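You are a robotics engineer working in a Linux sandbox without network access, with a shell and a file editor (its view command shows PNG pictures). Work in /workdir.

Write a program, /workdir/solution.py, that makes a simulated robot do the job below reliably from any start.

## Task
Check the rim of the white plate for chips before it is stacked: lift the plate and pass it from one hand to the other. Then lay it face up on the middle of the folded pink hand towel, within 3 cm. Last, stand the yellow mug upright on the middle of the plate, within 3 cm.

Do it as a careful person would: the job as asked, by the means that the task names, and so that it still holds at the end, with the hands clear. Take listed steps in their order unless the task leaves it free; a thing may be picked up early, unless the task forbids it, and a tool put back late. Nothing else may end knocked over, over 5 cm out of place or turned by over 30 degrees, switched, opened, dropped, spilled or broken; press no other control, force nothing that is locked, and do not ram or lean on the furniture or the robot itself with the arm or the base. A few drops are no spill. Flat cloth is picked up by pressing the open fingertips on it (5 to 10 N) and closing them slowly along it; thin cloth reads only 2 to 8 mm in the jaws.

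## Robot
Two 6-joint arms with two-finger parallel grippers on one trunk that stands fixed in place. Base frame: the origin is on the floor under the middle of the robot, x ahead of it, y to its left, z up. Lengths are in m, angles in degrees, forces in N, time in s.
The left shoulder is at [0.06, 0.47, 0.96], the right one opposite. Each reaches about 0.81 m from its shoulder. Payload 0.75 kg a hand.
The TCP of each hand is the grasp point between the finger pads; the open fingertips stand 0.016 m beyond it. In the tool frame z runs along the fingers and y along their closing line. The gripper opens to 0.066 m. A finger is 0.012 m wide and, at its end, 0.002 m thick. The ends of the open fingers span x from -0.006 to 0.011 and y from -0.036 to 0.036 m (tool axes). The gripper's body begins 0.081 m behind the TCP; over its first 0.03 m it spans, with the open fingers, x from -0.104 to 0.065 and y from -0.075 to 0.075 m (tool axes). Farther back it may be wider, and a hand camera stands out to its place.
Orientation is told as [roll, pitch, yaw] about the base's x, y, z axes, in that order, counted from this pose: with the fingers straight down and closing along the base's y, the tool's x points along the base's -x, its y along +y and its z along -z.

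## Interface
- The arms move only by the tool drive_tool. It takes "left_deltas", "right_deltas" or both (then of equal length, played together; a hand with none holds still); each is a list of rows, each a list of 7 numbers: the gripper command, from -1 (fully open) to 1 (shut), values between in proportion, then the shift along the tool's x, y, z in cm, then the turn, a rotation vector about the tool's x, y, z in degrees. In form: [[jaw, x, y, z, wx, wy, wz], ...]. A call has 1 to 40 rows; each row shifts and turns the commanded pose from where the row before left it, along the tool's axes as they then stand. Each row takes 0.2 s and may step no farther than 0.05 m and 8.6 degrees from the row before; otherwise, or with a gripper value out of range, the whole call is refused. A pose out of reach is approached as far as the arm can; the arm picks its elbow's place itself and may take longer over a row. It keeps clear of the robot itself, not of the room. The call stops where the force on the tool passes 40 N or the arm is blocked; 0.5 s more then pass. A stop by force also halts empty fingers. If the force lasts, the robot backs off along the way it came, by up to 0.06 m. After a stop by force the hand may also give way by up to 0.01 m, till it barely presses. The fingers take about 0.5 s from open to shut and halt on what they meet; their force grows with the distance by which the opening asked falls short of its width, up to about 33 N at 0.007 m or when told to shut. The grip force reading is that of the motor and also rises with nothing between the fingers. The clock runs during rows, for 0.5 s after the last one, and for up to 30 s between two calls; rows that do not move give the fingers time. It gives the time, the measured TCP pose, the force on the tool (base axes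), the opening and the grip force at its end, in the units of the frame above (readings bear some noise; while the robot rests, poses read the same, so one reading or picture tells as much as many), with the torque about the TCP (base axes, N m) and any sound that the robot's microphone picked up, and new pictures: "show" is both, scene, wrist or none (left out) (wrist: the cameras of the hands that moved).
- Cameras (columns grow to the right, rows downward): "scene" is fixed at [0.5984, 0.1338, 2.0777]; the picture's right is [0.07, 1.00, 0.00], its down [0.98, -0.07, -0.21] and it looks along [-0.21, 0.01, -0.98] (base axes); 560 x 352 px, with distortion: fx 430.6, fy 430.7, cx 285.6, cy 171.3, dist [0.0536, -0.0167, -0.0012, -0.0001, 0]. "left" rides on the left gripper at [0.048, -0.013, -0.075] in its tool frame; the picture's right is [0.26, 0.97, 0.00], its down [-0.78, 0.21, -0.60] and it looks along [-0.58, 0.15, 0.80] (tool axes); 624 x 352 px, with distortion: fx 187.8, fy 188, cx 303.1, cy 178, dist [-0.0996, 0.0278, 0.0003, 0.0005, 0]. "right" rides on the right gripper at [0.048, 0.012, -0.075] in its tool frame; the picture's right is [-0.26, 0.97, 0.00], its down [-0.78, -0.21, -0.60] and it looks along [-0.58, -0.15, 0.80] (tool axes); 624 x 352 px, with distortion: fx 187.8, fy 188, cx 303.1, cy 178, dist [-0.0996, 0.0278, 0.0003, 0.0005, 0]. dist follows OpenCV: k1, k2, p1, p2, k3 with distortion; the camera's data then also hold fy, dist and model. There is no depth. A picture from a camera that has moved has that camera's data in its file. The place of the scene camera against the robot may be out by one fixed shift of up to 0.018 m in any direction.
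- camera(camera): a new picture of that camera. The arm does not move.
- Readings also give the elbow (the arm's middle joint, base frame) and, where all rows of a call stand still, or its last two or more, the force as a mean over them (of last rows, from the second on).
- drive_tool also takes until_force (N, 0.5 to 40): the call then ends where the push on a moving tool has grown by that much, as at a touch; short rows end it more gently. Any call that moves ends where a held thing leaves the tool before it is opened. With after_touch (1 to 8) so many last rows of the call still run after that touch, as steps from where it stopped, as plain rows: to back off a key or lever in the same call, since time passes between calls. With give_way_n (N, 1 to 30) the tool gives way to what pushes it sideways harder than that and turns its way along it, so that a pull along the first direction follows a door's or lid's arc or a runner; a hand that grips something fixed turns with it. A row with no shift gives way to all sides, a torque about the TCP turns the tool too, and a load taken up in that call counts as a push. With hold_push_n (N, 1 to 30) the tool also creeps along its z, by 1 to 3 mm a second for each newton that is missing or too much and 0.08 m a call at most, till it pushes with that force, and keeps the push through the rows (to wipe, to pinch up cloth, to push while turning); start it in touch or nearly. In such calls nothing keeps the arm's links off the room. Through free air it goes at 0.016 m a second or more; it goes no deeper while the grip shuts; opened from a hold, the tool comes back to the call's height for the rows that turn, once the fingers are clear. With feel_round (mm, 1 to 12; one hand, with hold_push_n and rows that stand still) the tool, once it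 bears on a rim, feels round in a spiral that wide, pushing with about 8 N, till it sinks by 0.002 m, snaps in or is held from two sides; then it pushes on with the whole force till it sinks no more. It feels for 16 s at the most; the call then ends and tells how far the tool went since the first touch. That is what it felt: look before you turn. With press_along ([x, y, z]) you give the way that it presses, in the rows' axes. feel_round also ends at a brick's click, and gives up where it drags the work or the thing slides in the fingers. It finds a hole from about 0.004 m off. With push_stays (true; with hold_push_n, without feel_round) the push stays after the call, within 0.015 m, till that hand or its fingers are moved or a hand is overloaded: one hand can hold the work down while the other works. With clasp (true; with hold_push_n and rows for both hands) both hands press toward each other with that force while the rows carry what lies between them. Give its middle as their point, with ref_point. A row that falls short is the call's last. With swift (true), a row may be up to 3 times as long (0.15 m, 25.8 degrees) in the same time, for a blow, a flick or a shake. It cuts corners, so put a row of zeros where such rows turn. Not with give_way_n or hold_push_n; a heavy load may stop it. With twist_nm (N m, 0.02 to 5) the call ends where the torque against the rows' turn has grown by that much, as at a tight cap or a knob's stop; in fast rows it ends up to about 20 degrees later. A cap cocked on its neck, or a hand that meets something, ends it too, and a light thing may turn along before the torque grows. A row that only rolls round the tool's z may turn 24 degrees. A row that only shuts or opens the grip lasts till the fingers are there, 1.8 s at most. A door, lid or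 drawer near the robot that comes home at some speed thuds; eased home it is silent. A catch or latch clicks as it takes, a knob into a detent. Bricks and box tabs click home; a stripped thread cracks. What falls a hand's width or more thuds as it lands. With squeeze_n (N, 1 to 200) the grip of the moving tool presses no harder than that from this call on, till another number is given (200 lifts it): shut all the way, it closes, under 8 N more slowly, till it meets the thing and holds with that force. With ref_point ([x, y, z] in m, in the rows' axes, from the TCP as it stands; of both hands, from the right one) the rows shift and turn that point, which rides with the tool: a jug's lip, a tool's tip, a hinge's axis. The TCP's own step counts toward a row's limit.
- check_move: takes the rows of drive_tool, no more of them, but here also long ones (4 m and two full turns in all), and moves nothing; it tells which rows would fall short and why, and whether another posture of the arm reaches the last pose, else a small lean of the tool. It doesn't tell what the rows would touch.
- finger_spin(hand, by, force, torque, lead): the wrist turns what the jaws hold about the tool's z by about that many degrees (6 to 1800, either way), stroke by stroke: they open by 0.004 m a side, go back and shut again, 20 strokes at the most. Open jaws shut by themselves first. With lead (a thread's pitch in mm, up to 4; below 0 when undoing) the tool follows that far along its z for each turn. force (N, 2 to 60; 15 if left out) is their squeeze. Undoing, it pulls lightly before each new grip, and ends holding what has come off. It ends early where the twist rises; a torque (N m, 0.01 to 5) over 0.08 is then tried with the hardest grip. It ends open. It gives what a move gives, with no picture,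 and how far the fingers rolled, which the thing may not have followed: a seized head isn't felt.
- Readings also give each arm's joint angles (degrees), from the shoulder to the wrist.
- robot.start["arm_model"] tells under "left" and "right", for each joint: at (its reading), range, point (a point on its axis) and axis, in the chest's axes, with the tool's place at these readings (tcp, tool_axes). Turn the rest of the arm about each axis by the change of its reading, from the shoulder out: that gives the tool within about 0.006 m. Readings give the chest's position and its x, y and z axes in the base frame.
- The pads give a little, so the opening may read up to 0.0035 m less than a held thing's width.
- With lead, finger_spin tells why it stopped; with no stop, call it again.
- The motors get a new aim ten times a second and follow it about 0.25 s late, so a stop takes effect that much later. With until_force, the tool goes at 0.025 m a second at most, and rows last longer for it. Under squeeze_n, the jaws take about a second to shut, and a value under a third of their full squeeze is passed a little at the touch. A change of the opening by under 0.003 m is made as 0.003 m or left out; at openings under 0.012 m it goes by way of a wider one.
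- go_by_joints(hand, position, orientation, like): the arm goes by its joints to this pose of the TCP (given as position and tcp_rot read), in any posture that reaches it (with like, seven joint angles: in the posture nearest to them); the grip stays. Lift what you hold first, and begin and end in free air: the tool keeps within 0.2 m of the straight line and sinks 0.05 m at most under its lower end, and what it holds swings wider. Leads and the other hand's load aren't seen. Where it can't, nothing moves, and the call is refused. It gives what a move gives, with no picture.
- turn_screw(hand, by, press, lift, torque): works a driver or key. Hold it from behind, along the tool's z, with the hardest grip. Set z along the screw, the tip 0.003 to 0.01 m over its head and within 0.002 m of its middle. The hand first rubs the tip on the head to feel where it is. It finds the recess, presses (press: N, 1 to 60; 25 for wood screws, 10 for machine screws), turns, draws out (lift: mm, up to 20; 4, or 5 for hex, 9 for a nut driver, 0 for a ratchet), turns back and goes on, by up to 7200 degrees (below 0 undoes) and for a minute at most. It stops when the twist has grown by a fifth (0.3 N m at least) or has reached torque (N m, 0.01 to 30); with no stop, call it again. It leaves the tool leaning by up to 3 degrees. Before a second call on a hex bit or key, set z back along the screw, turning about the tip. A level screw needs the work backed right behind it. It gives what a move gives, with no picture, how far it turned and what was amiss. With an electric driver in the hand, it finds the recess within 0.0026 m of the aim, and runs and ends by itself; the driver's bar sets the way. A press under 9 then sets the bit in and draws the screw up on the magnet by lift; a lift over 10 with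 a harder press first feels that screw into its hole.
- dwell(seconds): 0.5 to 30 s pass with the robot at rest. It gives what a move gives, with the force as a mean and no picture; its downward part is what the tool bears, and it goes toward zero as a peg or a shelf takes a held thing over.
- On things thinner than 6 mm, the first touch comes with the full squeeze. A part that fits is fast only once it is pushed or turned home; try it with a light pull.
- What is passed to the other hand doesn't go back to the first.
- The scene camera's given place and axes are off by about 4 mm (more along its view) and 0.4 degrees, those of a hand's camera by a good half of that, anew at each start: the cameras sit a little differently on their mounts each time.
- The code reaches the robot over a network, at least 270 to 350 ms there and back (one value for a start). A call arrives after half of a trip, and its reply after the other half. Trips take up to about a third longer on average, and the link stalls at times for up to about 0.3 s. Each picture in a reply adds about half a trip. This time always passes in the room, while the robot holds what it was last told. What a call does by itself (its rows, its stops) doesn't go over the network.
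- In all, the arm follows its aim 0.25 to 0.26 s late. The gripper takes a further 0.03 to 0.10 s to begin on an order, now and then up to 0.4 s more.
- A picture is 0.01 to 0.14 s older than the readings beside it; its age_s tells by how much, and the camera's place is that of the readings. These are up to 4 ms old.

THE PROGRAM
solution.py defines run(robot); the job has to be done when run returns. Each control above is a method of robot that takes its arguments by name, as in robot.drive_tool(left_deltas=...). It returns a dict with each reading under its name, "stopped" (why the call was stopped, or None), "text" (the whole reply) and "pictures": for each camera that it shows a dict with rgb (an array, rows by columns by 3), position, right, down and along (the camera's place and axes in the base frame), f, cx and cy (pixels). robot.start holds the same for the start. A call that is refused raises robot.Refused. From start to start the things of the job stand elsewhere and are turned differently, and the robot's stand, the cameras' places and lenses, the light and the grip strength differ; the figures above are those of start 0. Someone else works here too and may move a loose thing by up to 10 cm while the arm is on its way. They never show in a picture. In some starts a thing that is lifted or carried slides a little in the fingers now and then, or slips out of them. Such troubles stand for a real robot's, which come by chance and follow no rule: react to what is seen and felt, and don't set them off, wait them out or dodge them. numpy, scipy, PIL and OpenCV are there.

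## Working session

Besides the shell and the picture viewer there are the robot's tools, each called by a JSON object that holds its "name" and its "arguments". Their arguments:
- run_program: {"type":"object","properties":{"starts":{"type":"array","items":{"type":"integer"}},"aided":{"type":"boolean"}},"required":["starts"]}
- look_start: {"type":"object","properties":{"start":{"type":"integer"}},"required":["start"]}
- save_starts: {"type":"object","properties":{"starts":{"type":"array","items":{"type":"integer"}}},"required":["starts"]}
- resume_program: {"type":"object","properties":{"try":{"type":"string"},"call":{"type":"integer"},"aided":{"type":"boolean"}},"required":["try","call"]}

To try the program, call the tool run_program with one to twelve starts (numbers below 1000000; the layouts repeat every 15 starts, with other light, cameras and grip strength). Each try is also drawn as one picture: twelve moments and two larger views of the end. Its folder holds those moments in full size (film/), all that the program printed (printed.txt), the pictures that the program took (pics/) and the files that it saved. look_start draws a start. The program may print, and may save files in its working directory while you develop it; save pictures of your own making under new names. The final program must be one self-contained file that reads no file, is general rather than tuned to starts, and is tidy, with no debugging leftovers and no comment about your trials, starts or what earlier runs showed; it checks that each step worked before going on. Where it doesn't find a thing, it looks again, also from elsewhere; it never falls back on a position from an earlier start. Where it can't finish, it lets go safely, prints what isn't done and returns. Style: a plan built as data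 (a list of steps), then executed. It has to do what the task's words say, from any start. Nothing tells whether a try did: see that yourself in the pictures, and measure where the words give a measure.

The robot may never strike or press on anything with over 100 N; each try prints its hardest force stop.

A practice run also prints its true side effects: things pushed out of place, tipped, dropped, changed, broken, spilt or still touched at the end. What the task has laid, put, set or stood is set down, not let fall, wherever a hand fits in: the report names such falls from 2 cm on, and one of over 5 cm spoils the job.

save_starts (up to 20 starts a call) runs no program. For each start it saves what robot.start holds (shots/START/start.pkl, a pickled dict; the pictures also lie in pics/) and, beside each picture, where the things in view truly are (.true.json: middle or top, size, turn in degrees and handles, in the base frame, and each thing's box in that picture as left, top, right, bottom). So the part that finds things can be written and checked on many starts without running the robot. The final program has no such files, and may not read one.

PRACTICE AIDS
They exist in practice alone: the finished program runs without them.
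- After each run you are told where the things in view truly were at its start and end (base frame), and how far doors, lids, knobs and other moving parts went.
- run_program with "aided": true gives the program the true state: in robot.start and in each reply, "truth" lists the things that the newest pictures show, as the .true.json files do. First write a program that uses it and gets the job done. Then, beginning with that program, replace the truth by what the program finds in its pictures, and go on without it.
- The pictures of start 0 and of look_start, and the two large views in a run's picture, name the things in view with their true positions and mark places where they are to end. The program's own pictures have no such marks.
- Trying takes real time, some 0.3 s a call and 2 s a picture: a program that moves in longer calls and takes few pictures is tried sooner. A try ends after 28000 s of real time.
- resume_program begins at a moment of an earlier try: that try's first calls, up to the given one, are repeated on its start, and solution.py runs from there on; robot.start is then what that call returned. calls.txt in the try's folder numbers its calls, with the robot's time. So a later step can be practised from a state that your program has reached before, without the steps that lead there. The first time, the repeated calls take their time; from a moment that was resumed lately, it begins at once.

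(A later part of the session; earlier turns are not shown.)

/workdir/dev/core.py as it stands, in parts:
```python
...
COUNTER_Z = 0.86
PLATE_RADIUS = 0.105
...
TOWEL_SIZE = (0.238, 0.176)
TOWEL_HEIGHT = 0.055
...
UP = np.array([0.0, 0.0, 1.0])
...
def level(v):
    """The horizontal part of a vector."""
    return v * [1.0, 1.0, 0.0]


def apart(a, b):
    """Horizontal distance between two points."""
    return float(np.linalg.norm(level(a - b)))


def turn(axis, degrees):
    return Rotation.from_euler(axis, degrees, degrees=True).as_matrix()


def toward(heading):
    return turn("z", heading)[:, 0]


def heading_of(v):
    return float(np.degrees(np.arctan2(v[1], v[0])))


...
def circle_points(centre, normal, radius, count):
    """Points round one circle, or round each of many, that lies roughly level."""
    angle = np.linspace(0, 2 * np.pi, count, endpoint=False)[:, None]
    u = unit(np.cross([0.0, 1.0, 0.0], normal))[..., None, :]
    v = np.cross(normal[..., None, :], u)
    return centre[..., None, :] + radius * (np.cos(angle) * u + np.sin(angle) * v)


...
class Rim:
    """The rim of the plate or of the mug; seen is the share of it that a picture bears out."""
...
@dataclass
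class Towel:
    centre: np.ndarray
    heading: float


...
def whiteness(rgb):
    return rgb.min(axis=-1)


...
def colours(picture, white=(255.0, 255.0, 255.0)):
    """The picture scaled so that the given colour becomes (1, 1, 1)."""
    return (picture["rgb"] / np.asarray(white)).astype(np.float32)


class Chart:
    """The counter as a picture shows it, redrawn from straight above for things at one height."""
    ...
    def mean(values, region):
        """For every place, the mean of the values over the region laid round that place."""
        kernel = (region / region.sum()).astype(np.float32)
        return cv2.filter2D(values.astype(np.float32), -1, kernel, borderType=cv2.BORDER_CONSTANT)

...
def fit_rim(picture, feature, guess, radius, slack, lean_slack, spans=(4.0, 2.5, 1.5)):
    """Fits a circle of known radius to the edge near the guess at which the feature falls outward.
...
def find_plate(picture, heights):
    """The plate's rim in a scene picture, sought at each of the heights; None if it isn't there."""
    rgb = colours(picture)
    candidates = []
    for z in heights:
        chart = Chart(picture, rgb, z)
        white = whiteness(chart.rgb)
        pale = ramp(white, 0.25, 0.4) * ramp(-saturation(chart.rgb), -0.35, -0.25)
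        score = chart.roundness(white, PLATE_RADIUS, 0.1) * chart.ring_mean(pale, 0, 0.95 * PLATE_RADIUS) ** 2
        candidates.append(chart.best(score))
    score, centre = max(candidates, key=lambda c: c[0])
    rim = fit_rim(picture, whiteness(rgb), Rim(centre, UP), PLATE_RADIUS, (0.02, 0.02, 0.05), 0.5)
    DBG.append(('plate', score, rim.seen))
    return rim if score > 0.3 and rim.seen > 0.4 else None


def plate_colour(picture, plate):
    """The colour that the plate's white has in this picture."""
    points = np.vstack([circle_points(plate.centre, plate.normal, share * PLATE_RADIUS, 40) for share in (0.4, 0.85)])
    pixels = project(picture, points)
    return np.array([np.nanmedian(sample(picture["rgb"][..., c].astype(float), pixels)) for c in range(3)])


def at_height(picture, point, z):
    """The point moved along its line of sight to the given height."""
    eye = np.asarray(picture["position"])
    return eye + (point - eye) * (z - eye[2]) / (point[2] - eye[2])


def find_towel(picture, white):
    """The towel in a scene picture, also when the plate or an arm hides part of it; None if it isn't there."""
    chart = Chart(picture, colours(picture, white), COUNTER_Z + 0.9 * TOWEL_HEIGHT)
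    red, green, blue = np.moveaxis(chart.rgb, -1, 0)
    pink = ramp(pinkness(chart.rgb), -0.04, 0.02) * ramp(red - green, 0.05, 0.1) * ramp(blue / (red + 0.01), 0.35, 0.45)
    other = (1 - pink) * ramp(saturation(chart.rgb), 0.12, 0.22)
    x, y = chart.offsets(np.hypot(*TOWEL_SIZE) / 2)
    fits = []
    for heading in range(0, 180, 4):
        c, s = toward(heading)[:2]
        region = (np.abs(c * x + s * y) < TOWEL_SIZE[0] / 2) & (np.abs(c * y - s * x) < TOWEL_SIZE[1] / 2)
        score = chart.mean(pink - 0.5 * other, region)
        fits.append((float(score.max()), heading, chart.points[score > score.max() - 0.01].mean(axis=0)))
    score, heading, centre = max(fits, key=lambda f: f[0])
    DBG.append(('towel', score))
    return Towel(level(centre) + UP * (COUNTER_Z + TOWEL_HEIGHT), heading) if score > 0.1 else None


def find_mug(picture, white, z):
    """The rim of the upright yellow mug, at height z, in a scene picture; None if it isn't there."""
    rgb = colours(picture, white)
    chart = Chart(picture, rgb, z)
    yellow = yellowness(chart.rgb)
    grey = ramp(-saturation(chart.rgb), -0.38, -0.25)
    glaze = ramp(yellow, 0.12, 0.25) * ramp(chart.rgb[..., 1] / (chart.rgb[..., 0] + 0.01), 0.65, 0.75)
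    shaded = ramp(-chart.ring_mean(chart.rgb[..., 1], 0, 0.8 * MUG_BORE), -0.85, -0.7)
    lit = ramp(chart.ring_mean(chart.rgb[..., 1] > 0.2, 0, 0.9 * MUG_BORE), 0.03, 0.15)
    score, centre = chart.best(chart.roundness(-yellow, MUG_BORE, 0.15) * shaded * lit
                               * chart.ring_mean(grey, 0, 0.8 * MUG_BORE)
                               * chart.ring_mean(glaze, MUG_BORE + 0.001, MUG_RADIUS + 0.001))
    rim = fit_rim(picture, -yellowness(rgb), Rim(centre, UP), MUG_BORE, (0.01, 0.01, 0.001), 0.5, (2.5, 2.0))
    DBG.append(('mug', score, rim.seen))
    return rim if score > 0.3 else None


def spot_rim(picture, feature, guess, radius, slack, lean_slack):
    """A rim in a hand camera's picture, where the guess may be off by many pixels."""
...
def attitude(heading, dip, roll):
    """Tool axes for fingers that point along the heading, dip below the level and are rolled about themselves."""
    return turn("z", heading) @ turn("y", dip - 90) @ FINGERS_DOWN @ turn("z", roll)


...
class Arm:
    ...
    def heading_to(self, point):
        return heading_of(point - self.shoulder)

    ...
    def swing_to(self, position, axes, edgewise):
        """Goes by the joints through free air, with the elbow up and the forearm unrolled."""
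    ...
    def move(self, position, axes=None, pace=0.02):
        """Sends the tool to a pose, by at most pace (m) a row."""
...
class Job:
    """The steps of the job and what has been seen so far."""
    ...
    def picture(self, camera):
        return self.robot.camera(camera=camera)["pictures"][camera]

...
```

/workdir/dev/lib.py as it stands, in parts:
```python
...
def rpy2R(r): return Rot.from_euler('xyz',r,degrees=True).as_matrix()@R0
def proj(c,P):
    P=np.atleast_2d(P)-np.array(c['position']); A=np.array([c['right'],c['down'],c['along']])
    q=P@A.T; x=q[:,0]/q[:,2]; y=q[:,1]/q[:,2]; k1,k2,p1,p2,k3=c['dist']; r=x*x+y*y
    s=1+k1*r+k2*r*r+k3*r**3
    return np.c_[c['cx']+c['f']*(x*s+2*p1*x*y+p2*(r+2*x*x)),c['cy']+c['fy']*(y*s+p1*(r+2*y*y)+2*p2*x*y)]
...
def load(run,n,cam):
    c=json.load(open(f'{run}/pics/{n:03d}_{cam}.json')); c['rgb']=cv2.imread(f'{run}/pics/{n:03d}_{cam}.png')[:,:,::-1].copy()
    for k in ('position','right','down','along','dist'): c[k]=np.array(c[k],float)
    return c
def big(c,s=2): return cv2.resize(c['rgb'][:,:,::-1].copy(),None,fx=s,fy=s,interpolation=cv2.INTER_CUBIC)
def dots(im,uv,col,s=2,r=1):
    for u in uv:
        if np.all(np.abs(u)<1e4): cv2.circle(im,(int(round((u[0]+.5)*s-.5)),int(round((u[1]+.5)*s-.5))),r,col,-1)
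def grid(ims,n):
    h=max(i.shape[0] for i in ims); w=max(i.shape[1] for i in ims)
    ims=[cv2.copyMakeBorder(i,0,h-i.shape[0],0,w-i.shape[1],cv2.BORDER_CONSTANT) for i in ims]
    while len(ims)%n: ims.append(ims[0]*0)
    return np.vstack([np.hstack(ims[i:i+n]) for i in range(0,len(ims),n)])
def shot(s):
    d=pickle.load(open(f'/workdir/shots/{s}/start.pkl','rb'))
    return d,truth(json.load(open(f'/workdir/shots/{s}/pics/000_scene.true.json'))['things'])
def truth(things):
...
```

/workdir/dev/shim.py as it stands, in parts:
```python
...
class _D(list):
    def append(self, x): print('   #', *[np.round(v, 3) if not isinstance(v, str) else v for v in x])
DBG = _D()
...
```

```bash
cd /workdir; sed 's/ F\[.*//' runs/006_start2/printed.txt | sed -n 9,66p | grep -v '# plate' | cut -c1-120; cd dev; python3 -c "
from lib import *
ims=[]
for run,ns in (('006_start1',None),('006_start2',None)):
    L=pickle.load(open(f'../runs/{run}/log.pkl','rb'))
    S=[(n,r) for n,name,kw,r in L if 'scene' in r['pictures'] and n>30]
    for n,r in [S[0],S[2],S[4],S[-1]]:
        c=r['pictures']['scene']; T=truth(r['truth']); u=proj(c,T['towel'])[0].astype(int)
        im=cv2.resize(cv2.getRectSubPix(c['rgb'][:,:,::-1].copy(),(160,130),(float(u[0]),float(u[1]))),None,fx=2.2,fy=2.2); cv2.putText(im,str(n),(5,20),0,.7,(0,255,255),2); ims.append(im)
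cv2.imwrite('/tmp/a.png',grid(ims,4))
"
```

```text
4 cam scene P[0.46,0.27,0.967]y-90.0t0
5 go l 6.0 [0.3121,0.3395,1.0465] [-75.7,0.2,62.8] [9,-5,3] 0.0661 0.1 [-50,160,0,-6,90] 
6 cam scene P[0.46,0.27,0.967]y-90.0t0
7 dr l 8.0 [0.312,0.34,1.0465] [-76.0,0.2,62.8] [7,-3,4] 0.0661 0.1 [-50,160,0,-6,90] 
8 cam left P[0.46,0.27,0.967]y-90.0t0
   # sight [0.464 0.271 0.987] [-2.114  2.695] 0.858
9 dr l 10.2 [0.33,0.3346,0.9883] [-79.8,2.0,63.4] [-1,-1,8] 0.0661 0.1 [-28,168,-2,-40,93] 
10 cam left P[0.46,0.27,0.967]y-90.0t0
   # confirm [-0.064  0.336 -0.352] [-2.347  2.073] 0.533
11 dr l 12.7 [0.3752,0.3143,0.9743] [-79.2,0.9,63.7] [-8,6,5] 0.0661 0.0 [-12,160,-1,-47,91] 
12 dr l 13.8 [0.3805,0.3132,0.9755] [-78.7,0.9,64.1] [-4,4,-7] 0.0661 0.1 [-12,159,0,-46,91] 
13 dr l 14.8 [0.38,0.3127,0.9752] [-78.1,1.0,64.1] [2,2,-13] 0.0661 0.1 [-12,158,0,-44,91] 
14 dr l 15.8 [0.3793,0.3121,0.9784] [-78.2,1.0,64.1] [2,2,-14] 0.0661 0.1 [-13,158,1,-43,91] 
15 cam left P[0.46,0.27,0.967]y-90.0t0
   # confirm [-0.107  0.216 -2.905] [-2.466  1.783] 0.5
16 dr l 18.1 [0.3792,0.3107,0.979] [-78.3,0.9,63.5] [-2,-1,-2] 0.0068 29.7 [-13,158,-1,-43,91] 
17 dr l 20.8 [0.3805,0.3111,1.0396] [-79.3,0.8,63.7] [5,0,-17] 0.0065 29.8 [-26,153,-1,-26,91] 
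STEP pass_plate
18 go r 24.1 [0.3635,-0.0955,1.1344] [74.8,-0.2,-39.0] [9,11,3] 0.0661 0.0 [-11,117,20,0,70] 
19 dr l 28.0 [0.4046,0.1046,1.0455] [-80.5,0.9,43.2] [-10,10,-4] 0.0038 29.8 [1,126,-1,-28,92] 
20 cam scene P[0.472,0.033,1.035]y-110.0t2
21 go r 30.1 [0.3643,-0.0937,1.1349] [75.9,0.0,-39.4] [-4,-6,0] 0.0661 0.0 [-11,117,18,-2,73] 
22 cam scene P[0.472,0.033,1.036]y-110.0t2
23 dr r 32.3 [0.3641,-0.093,1.1345] [76.0,0.2,-39.3] [-4,-5,-1] 0.0661 0.1 [-11,117,15,-2,75] 
24 cam right P[0.472,0.032,1.036]y-110.0t2
   # sight [0.473 0.02  1.039] [ 6.628 -2.525] 0.858
25 dr r 34.7 [0.3786,-0.0935,1.0539] [74.3,6.8,-40.5] [-1,2,6] 0.0661 0.1 [-3,124,-10,-16,106] 
26 cam right P[0.472,0.032,1.036]y-110.0t2
   # confirm [-0.036 -0.026  1.215] [ 4.311 -1.528] 0.375
27 dr r 37.2 [0.4123,-0.056,1.0316] [74.0,4.7,-40.5] [-9,-10,0] 0.0661 0.1 [8,115,-7,-17,101] 
28 dr r 38.3 [0.4128,-0.052,1.0368] [74.1,4.5,-40.3] [-6,-10,-2] 0.0661 0.0 [8,114,-6,-16,100] 
29 dr r 39.3 [0.4128,-0.0515,1.0364] [73.7,4.5,-40.3] [-4,-8,-4] 0.0661 0.0 [8,114,-6,-15,100] 
30 dr r 40.3 [0.4126,-0.0514,1.0355] [73.2,4.4,-40.3] [-3,-3,-6] 0.0661 0.1 [8,114,-7,-15,100] 
31 cam right P[0.472,0.031,1.036]y-110.0t2
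   # confirm [ 0.013 -0.029  0.36 ] [ 4.463 -1.568] 0.375
32 dr r 42.6 [0.4139,-0.0502,1.0396] [73.6,5.7,-41.1] [2,-2,-3] 0.0046 29.8 [8,113,-4,-14,100] 
33 dr l 44.4 [0.4054,0.1016,1.0455] [-80.5,0.8,43.2] [-3,4,-3] 0.0657 0.1 [2,125,0,-27,91] 
34 dr l 46.2 [0.3599,0.1472,1.0571] [-81.0,0.7,43.0] [8,-10,-4] 0.0657 0.0 [-11,137,0,-27,91] 
35 dr l 47.2 [0.3592,0.148,1.0569] [-80.8,0.7,42.9] [5,-9,-7] 0.0657 0.0 [-11,137,0,-27,91] 
36 go l 50.8 [0.334,0.4682,1.1398] [0.0,-3.2,0.1] [1,-2,-8] 0.0657 0.1 [-16,92,0,101,0] 
37 dr r 52.3 [0.4125,-0.0501,1.0366] [72.9,4.9,-40.9] [0,-1,-3] 0.0038 29.4 [8,113,-4,-14,99] 
STEP lay_plate
38 cam scene P[0.47,0.033,1.028]y-107.0t8
   # towel 0.307
39 cam scene P[0.469,0.033,1.027]y-107.0t8
   # mug 0.802 0.458
   # handle 0.985 270
   # swing -20 0.033
40 dr r 55.6 [0.3682,-0.0837,1.0355] [72.7,3.7,-63.6] [9,14,-7] 0.0038 30.0 [3,119,75,-37,36] 
41 cam scene P[0.451,-0.039,1.04]y-131.0t8
   # towel 0.023
42 go l 57.8 [0.3335,0.4694,1.1416] [0.1,-3.4,0.2] [4,-1,-3] 0.0657 0.0 [-17,92,0,101,0] 
43 cam scene P[0.45,-0.04,1.039]y-131.0t8
```

View /tmp/a.png

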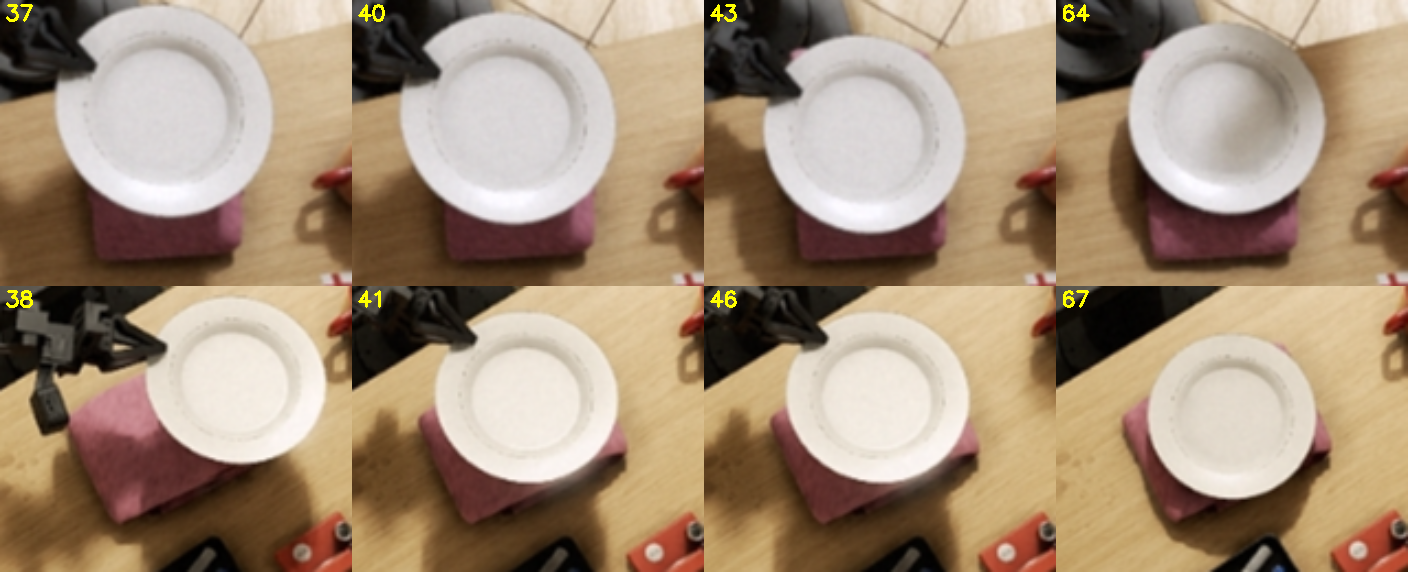

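```bash
cd /workdir/dev; python3 -c "
from lib import *
import core; from core import *
core.DBG=[]
ims=[]
L=pickle.load(open('../runs/006_start2/log.pkl','rb'))
for n,name,kw,r in L:
    if n in (24,31):
        c=r['pictures']['right']; T=truth(r['truth'])
        if n==24: rim=spot_rim(c,whiteness(colours(c)),Rim(T['plate'],UP),PLATE_RADIUS,.018,4); print(rim,T['plate'])
        im=big(c,3); dots(im,proj(c,circle_points(rim.centre,rim.normal,PLATE_RADIUS,90)),(255,0,0),3); ims.append(im[:704,400:1024])
top=np.hstack(ims)
rows=[]
for cam in ('left','right'):
    A=np.array([shot(s)[0]['pictures'][cam]['rgb'] for s in range(60)]).astype(float)
    m=(A.max(-1)<70).mean(0); np.save(f'/tmp/m_{cam}.npy',m)
    rows.append(np.dstack([(m*255).astype(np.uint8)]*3))
cv2.imwrite('/tmp/a.png',np.vstack([top,np.hstack(rows)]))
"
```

```text
Rim(centre=array([0.47348368, 0.01970783, 1.03900056]), normal=array([ 0.11568787, -0.04418025,  0.99230259]), seen=0.8583333333333333) [0.472 0.032 1.048]
```

View /tmp/a.png

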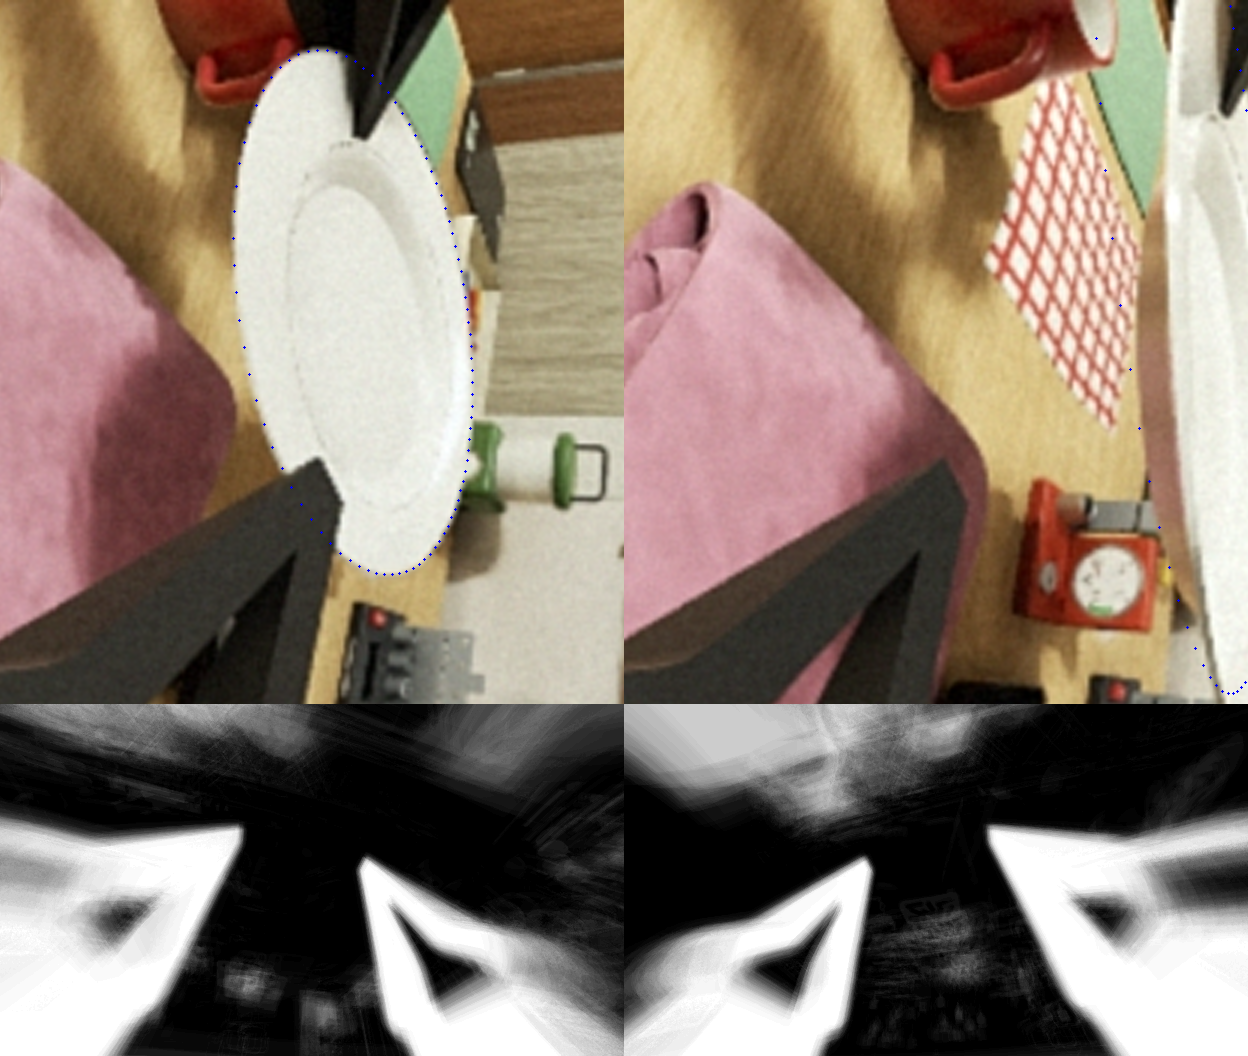

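```bash
cd /workdir/dev; cat > t4.py <<'EOF'
from lib import *
import core,sys; from core import *
core.DBG=[]
np.set_printoptions(precision=1,suppress=True,linewidth=200)
ims=[]
for run in sys.argv[1:]:
  L=pickle.load(open(f'../runs/{run}/log.pkl','rb')); cnt={'left':0,'right':0}
  for n,name,kw,r in L:
    if name!='camera': last=r; continue
    cam=kw['camera']
    if cam!='scene' and cnt[cam]<3:
        cnt[cam]+=1
        c=r['pictures'][cam]; T=truth(r['truth']); f=whiteness(colours(c))
        rim=spot_rim(c,f,Rim(T['plate'],UP),PLATE_RADIUS,.012,4)
        for i in range(3): rim=fit_rim(c,f,rim,PLATE_RADIUS,[.01]*3,3)
        p=np.array(last[cam+'_position']); R=rpy2R(last[cam+'_tcp_rot']); h=heading_of(R[:,2]); Z=turn('z',-h); d=p-rim.centre
        print(run,n,cam,'err(fwd,left,up)',Z@(rim.centre-T['plate'])*1e3,'n',np.degrees(Z@rim.normal)[:2],'tilt',T['ptilt'],'seen',round(rim.seen,2),'tcp r,h',np.array([np.linalg.norm(d-rim.normal*(d@rim.normal)),d@rim.normal])*1e3,np.array(last[cam+'_joint angles'][4:]))
        im=big(c,2); dots(im,proj(c,circle_points(rim.centre,rim.normal,PLATE_RADIUS,90)),(255,0,0),2); ims.append(im[:500,500:800] if cnt[cam]>1 else (im[:500,600:900] if cam=='left' else im[:500,350:650]))
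cv2.imwrite('/tmp/a.png',grid(ims,6))
EOF
python3 t4.py 006_start1 006_start2
```

```text
006_start1 8 left err(fwd,left,up) [ 2.3 -7.2  4.3] n [-2.2 -3. ] tilt 0 seen 0.92 tcp r,h [152.5  76. ] [ -0.5 -16.3  90.5]
006_start1 10 left err(fwd,left,up) [ -1.6 -13.2   4.1] n [-1.8 -2.9] tilt 0 seen 0.69 tcp r,h [144.8   8.1] [  1.4 -41.5  86.4]
006_start1 15 left err(fwd,left,up) [8.9 2.4 2.2] n [-2.4 -2.4] tilt 0 seen 0.56 tcp r,h [100.8  -6.1] [  1.8 -40.8  85.9]
006_start1 24 right err(fwd,left,up) [ 2.7  1.1 -5.5] n [0.7 2.1] tilt 3 seen 0.81 tcp r,h [176.1  82.1] [15.8 -1.8 74.3]
006_start1 26 right err(fwd,left,up) [-0.6  0.2 -4.5] n [1.3 1.6] tilt 3 seen 0.7 tcp r,h [144.8   5.7] [  1.2 -16.3  87.1]
006_start1 31 right err(fwd,left,up) [ 2.9 -2.4 -4.7] n [1.  1.6] tilt 3 seen 0.65 tcp r,h [93. -5.] [  4.5 -12.7  84.1]
006_start2 8 left err(fwd,left,up) [2.9 2.4 8. ] n [-3.1  1.4] tilt 0 seen 0.86 tcp r,h [163.4  68.2] [-0.1 -6.2 90.2]
006_start2 10 left err(fwd,left,up) [-0.4  3.6  7.9] n [-2.9  1. ] tilt 0 seen 0.69 tcp r,h [144.6   8.7] [ -1.9 -39.5  93.3]
006_start2 15 left err(fwd,left,up) [-1.1  3.9  5.2] n [-2.8  1. ] tilt 0 seen 0.62 tcp r,h [90.1 -1.4] [  0.6 -43.4  90.6]
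006_start2 24 right err(fwd,left,up) [-8.6 -8.9 -9. ] n [ 2.2 -6.7] tilt 2 seen 0.86 tcp r,h [161.9  87. ] [15.1 -2.1 75.2]
006_start2 26 right err(fwd,left,up) [ -7.1 -37.5 -10. ] n [ 1.8 -6.7] tilt 2 seen 0.88 tcp r,h [153.4   7.4] [ -9.7 -15.8 105.7]
006_start2 31 right err(fwd,left,up) [ -8.3 -35.9  -8.6] n [ 2.3 -6.4] tilt 2 seen 0.71 tcp r,h [ 97.4 -10.9] [ -6.6 -14.7 100.4]
```

View /tmp/a.png

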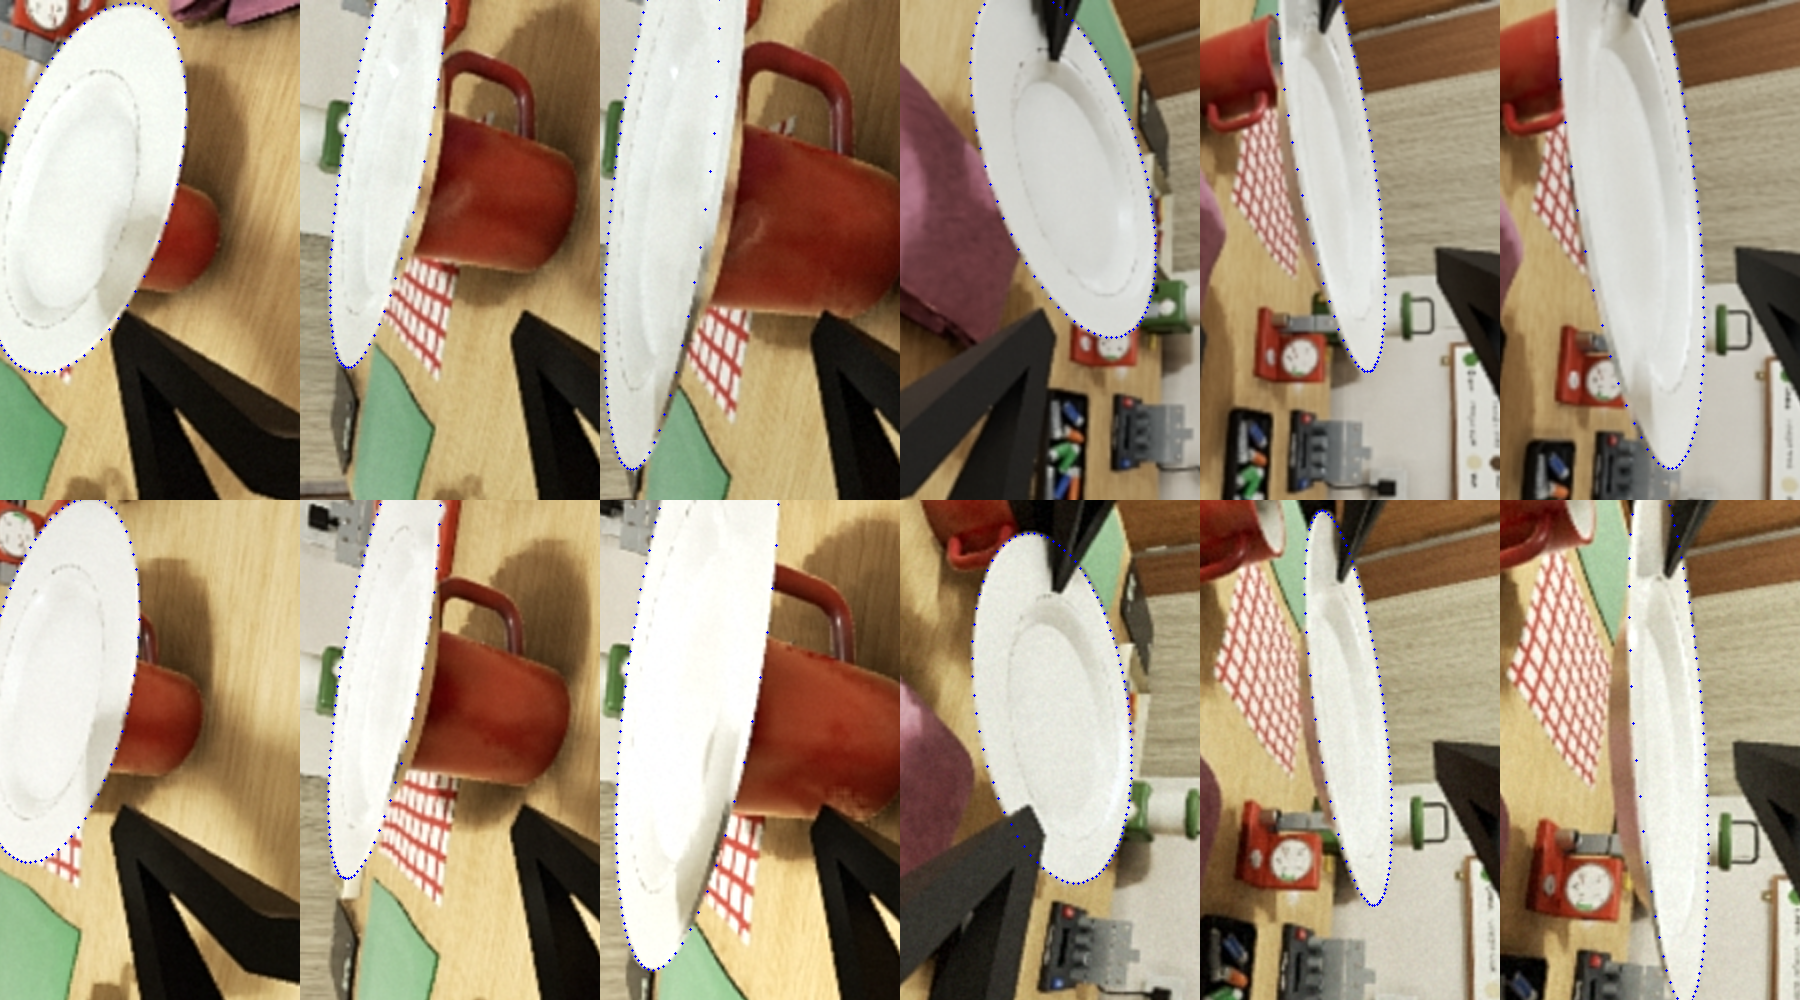

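```bash
cd /workdir/dev; cat > exp1.py <<'EOF'

def run(robot):
    job = Job(robot); arm = job.left
    c = np.array([t for t in robot.start['truth'] if t['name']=='plate'][0]['centre']) + .012*UP
    h = arm.heading_to(c); r = apart(c, arm.shoulder)
    def pose(dh=0, roll=0, dz=0.085, dr=0, dip=13):
        return level(arm.shoulder) + (r-.17+dr)*toward(h+dh) + (c[2]+dz)*UP, attitude(h+dh, dip, -90+roll)
    arm.swing_to(*pose(), True)
    for kw in [{}, dict(roll=4), dict(roll=8), dict(roll=12), dict(roll=4), {}, dict(roll=-4), dict(roll=-8), dict(roll=-12), {}, dict(dh=1), dict(dh=4), {}, dict(dh=-4), {}, dict(dz=.05), dict(dz=.12), dict(dr=-.03), {}]:
        arm.move(*pose(**kw))
        pic = job.picture('left')
        rim = spot_rim(pic, whiteness(colours(pic)), Rim(c, UP), PLATE_RADIUS, .015, 4)
        Z = turn('z', -h)
        print('EXP', kw, np.round(Z@(rim.centre-c)*1e3), np.round(np.degrees(Z@rim.normal)[:2], 1), round(rim.seen, 2))
EOF
cat core.py exp1.py > ../solution.py
```

```text
(no output)
```

{"name": "run_program", "arguments": {"starts": [1,9], "aided": true}}

```text
start 1: the program ran to its end; ended at 41 s after 39 calls; force stops 0; side effects: none; picture: runs/007_start1/film.png
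truly, at the start (base frame, m): plate middle [0.56, 0.27, 0.967], turned -90.0 degrees; folded hand towel middle [0.48, 0.055, 0.888], turned 168.0 degrees; mug middle [0.479, -0.273, 0.908], turned -90.0 degrees; mug middle [0.56, 0.251, 0.908], turned -90.0 degrees; curtain rings drawer middle [0.07, -0.734, 1.019], slid to 0.0 (shut 0.0, open 0.117)
truly, at the end (base frame, m): plate middle [0.56, 0.27, 0.967], turned -90.0 degrees; folded hand towel middle [0.48, 0.055, 0.888], turned 168.0 degrees; mug middle [0.479, -0.273, 0.908], turned -90.0 degrees; mug middle [0.56, 0.251, 0.908], turned -90.0 degrees; mug middle [0.52, 0.531, 0.908], turned -90.0 degrees; curtain rings drawer middle [0.07, -0.734, 1.019], slid to 0.0 (shut 0.0, open 0.117); left bench drawer middle [0.572, 0.474, 0.721], slid to 0.0 (shut 0.0, open 0.328); checked tea towel middle [0.777, 0.298, 0.861], its own corners [[0.654, 0.423, 0.861], [0.65, 0.185, 0.861], [0.891, 0.178, 0.861], [0.896, 0.417, 0.861]], 100% lying open
truly, parts that move: curtain rings drawer slides from 0 (shut) to 117 (open) mm: 0 at the start, 0 to 0 on the way, 0 at the end; left bench drawer slides from 0 (shut) to 328 (open) mm: 0 at the start, 0 to 0 on the way, 0 at the end
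EXP {} [ 2. -7.  4.] [-2.1 -3.1] 0.84
EXP {'roll': 4} [ 2. -7.  4.] [-2.  -3.1] 0.81
EXP {'roll': 8} [ 2. -7.  4.] [-2.1 -3.1] 0.8
EXP {'roll': 12} [ 2. -7.  5.] [-2.1 -3. ] 0.76
EXP {'roll': 4} [ 2. -7.  4.] [-2.1 -3.1] 0.82
EXP {} [ 2. -7.  4.] [-2.1 -3.1] 0.82
EXP {'roll': -4} [ 2. -7.  3.] [-2.1 -3.1] 0.82
EXP {'roll': -8} [ 2. -7.  4.] [-2.2 -3.1] 0.97
EXP {'roll': -12} [ 2. -8.  3.] [-2.2 -3.2] 0.97
EXP {} [ 2. -7.  4.] [-2.1 -3.1] 0.83
EXP {'dh': 1} [ 2. -7.  4.] [-2.2 -3.2] 0.78
EXP {'dh': 4} [ 2. -7.  1.] [-2.1 -3.4] 0.65
EXP {} [ 2. -7.  4.] [-2.  -3.1] 0.82
EXP {'dh': -4} [ 3. -8.  6.] [-2.4 -2.9] 0.97
EXP {} [ 2. -8.  4.] [-2.2 -3.2] 0.85
EXP {'dz': 0.05} [  0. -10.   4.] [-2.1 -2.9] 0.72
EXP {'dz': 0.12} [ 3. -4.  4.] [-2.2 -3.3] 0.91
EXP {'dr': -0.03} [ 3. -7.  5.] [-2.2 -3.2] 0.81
EXP {} [ 2. -7.  4.] [-2.2 -3.2] 0.85

start 9: the program ran to its end; ended at 38 s after 39 calls; force stops 0; side effects: none; picture: runs/007_start9/film.png
truly, at the start (base frame, m): plate middle [0.56, 0.32, 0.967], turned -90.0 degrees; folded hand towel middle [0.522, -0.04, 0.888], turned -41.0 degrees; mug middle [0.486, -0.39, 0.908], turned -90.0 degrees; mug middle [0.52, 0.581, 0.908], turned -90.0 degrees
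truly, at the end (base frame, m): plate middle [0.56, 0.32, 0.967], turned -90.0 degrees; folded hand towel middle [0.522, -0.04, 0.888], turned -41.0 degrees; mug middle [0.486, -0.39, 0.908], turned -90.0 degrees; mug middle [0.56, 0.301, 0.908], turned -90.0 degrees; mug middle [0.52, 0.581, 0.908], turned -90.0 degrees; left bench drawer middle [0.572, 0.524, 0.721], slid to 0.0 (shut 0.0, open 0.328); checked tea towel middle [0.777, 0.348, 0.861], its own corners [[0.654, 0.473, 0.861], [0.65, 0.235, 0.861], [0.891, 0.228, 0.861], [0.896, 0.467, 0.861]], 100% lying open
truly, parts that move: left bench drawer slides from 0 (shut) to 328 (open) mm: 0 at the start, 0 to 0 on the way, 0 at the end
EXP {} [-2.  1.  3.] [-2.3  0.1] 0.92
EXP {'roll': 4} [-3.  1.  4.] [-2.1  0.1] 0.9
EXP {'roll': 8} [-3.  0.  4.] [-1.9  0.3] 0.84
EXP {'roll': 12} [-3.  1.  4.] [-2.   0.2] 0.78
EXP {'roll': 4} [-3.  1.  3.] [-2.1  0.1] 0.88
EXP {} [-2.  1.  3.] [-2.2  0.1] 0.92
EXP {'roll': -4} [-2.  1.  4.] [-2.3  0.1] 0.98
EXP {'roll': -8} [-3.  1.  3.] [-2.2  0.1] 0.99
EXP {'roll': -12} [-2.  0.  3.] [-2.3  0.2] 0.97
EXP {} [-3.  1.  4.] [-2.2  0. ] 0.91
EXP {'dh': 1} [-3.  1.  3.] [-2.1  0.1] 0.81
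EXP {'dh': 4} [-2.  1.  3.] [-2.3 -0.1] 0.7
EXP {} [-3.  0.  4.] [-2.1  0.2] 0.89
EXP {'dh': -4} [-3.  1.  4.] [-2.2  0.3] 0.99
EXP {} [-2.  1.  4.] [-2.3  0.1] 0.96
EXP {'dz': 0.05} [-3.  1.  4.] [-2.3  0.1] 0.78
EXP {'dz': 0.12} [-1. -1.  3.] [-2.3  0.1] 0.93
EXP {'dr': -0.03} [-2.  0.  4.] [-2.2  0.2] 0.99
EXP {} [-2.  1.  4.] [-2.2  0.1] 0.92
```

```bash
cd /workdir/dev; cat > ed.py <<'EOF'
import re
F='/workdir/dev/core.py'
def get(): return open(F).read()
def rep(a,b,n=1):
    s=get(); assert s.count(a)>=1,('missing',a); assert n!=1 or s.count(a)==1,('many',a); open(F,'w').write(s.replace(a,b))
def block(start,end,new):
    s=get(); i=s.index(start); j=s.index(end,i+1) if end else len(s); open(F,'w').write(s[:i]+new+s[j:])
EOF
python3 - <<'EOF'
from ed import *
block('def find_towel','def find_mug','''def pink_cells(picture, white):
    """A chart at half the towel's height, its cells that are surely pink, and those that may be pink in shadow."""
    chart = Chart(picture, cv2.GaussianBlur(colours(picture, white), (0, 0), 0.7), COUNTER_Z + TOWEL_HEIGHT / 2)
    red, green, blue = np.moveaxis(chart.rgb, -1, 0)
    reddish = red - green > 0.025 + 0.12 * red
    sure = reddish & (blue - green > 0.04 * (red - green)) & (green > 0.33 * red) & (red > 0.2)
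    likely = reddish & (blue - green > -0.15 * (red - green)) & (green > 0.4 * red - 0.08)
    return chart, *(cv2.morphologyEx(m.astype(np.uint8), cv2.MORPH_OPEN, np.ones((3, 3))) for m in (sure, likely))


def find_towel(picture, white):
    """The towel, if the picture shows its whole outline; else None."""
    chart, sure, likely = pink_cells(picture, white)
    count, labels = cv2.connectedComponents(cv2.morphologyEx(likely, cv2.MORPH_OPEN, np.ones((7, 7))))
    votes = np.bincount(labels[sure > 0], minlength=count + 1)[1:]
    cells = labels == 1 + votes.argmax()
    if votes.max() * chart.CELL ** 2 < 0.4 * np.prod(TOWEL_SIZE):
        return None
    centre, size, _ = cv2.minAreaRect(chart.points[cells][:, :2].astype(np.float32))
    excess = np.array(sorted(size, reverse=True)) - TOWEL_SIZE
    filled = cells.sum() * chart.CELL ** 2 / np.prod(size)
    DBG.append(('towel', excess[0], excess[1], filled, votes.max() * chart.CELL ** 2 / np.prod(TOWEL_SIZE)))
    if excess.min() < -0.025 or excess.max() > 0.05 or filled < 0.75:
        return None
    return Towel(np.r_[centre, COUNTER_Z + TOWEL_HEIGHT], cells.astype(np.uint8))


def towel_stayed(picture, white, towel):
    """Whether what can be seen of a partly hidden towel agrees with where it was."""
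    chart, sure, likely = pink_cells(picture, white)
    hull = cv2.fillConvexPoly(np.zeros_like(sure), cv2.convexHull(cv2.findNonZero(towel.cells)), 1)
    outside = cv2.distanceTransform(1 - hull, cv2.DIST_L2, 3) * chart.CELL
    strayed = sure[(outside > 0.008) & (outside < 0.11)].sum() * chart.CELL ** 2
    DBG.append(('strayed cm2', strayed * 1e4))
    return strayed < 0.0006


''')
rep('''class Towel:
    centre: np.ndarray
    heading: float''','''class Towel:
    """The middle of the towel's top, and the cells of the chart that the towel covers."""
    centre: np.ndarray
    cells: np.ndarray''')
rep("return rim if score > 0.3 and rim.seen > 0.4 else None","return rim if score > 0.45 and rim.seen > 0.5 else None")
rep("PLATE_RADIUS, (0.02, 0.02, 0.05), 0.5)","PLATE_RADIUS, (0.02, 0.02, 0.05), 2.0)")
EOF
cat > t3.py <<'EOF'
from lib import *
import core
from core import *
core.DBG=D=[]
np.set_printoptions(precision=3,suppress=True,linewidth=200)
A=[];b=[];ims=[];E=[]
for s in range(60):
    d,T=shot(s); c=d['pictures']['scene']
    p=find_plate(c,[.979]); w=plate_colour(c,p); m=find_mug(c,w,.955); tw=find_towel(c,w)
    if tw is None: print(s,D[-1]); continue
    e0=D[-1][1:]; towel_stayed(c,w,tw); E.append(e0+D[-1][1:])
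    e=((at_height(c,p.centre,.978)-T['plate'])+(m.centre-T['mug']))[:2]/2
    r=((tw.centre-T['towel'])[:2]-e)*1e3; v=c['position']-T['towel']; v=v[:2]/v[2]
    A.append(np.c_[v,toward(T['yaw'])[:2],toward(T['yaw']+90)[:2],np.eye(2)]); b.append(r)
A=np.vstack(A); b=np.hstack(b); x=np.linalg.lstsq(A,b,rcond=None)[0]; print(x,b.std(),(b-A@x).std(),np.abs(b).max())
E=np.array(E); print(E.min(0),E.mean(0),E.max(0))
EOF
python3 t3.py
```

```text
[ 6.784  1.876  0.962 -2.3    2.037] 3.6887180617233057 1.5603672799331896 9.31954456035064
[-0.013 -0.012  0.852  0.497  0.   ] [-0.004 -0.006  0.948  0.84   0.006] [0.004 0.003 0.995 0.926 0.36 ]
```

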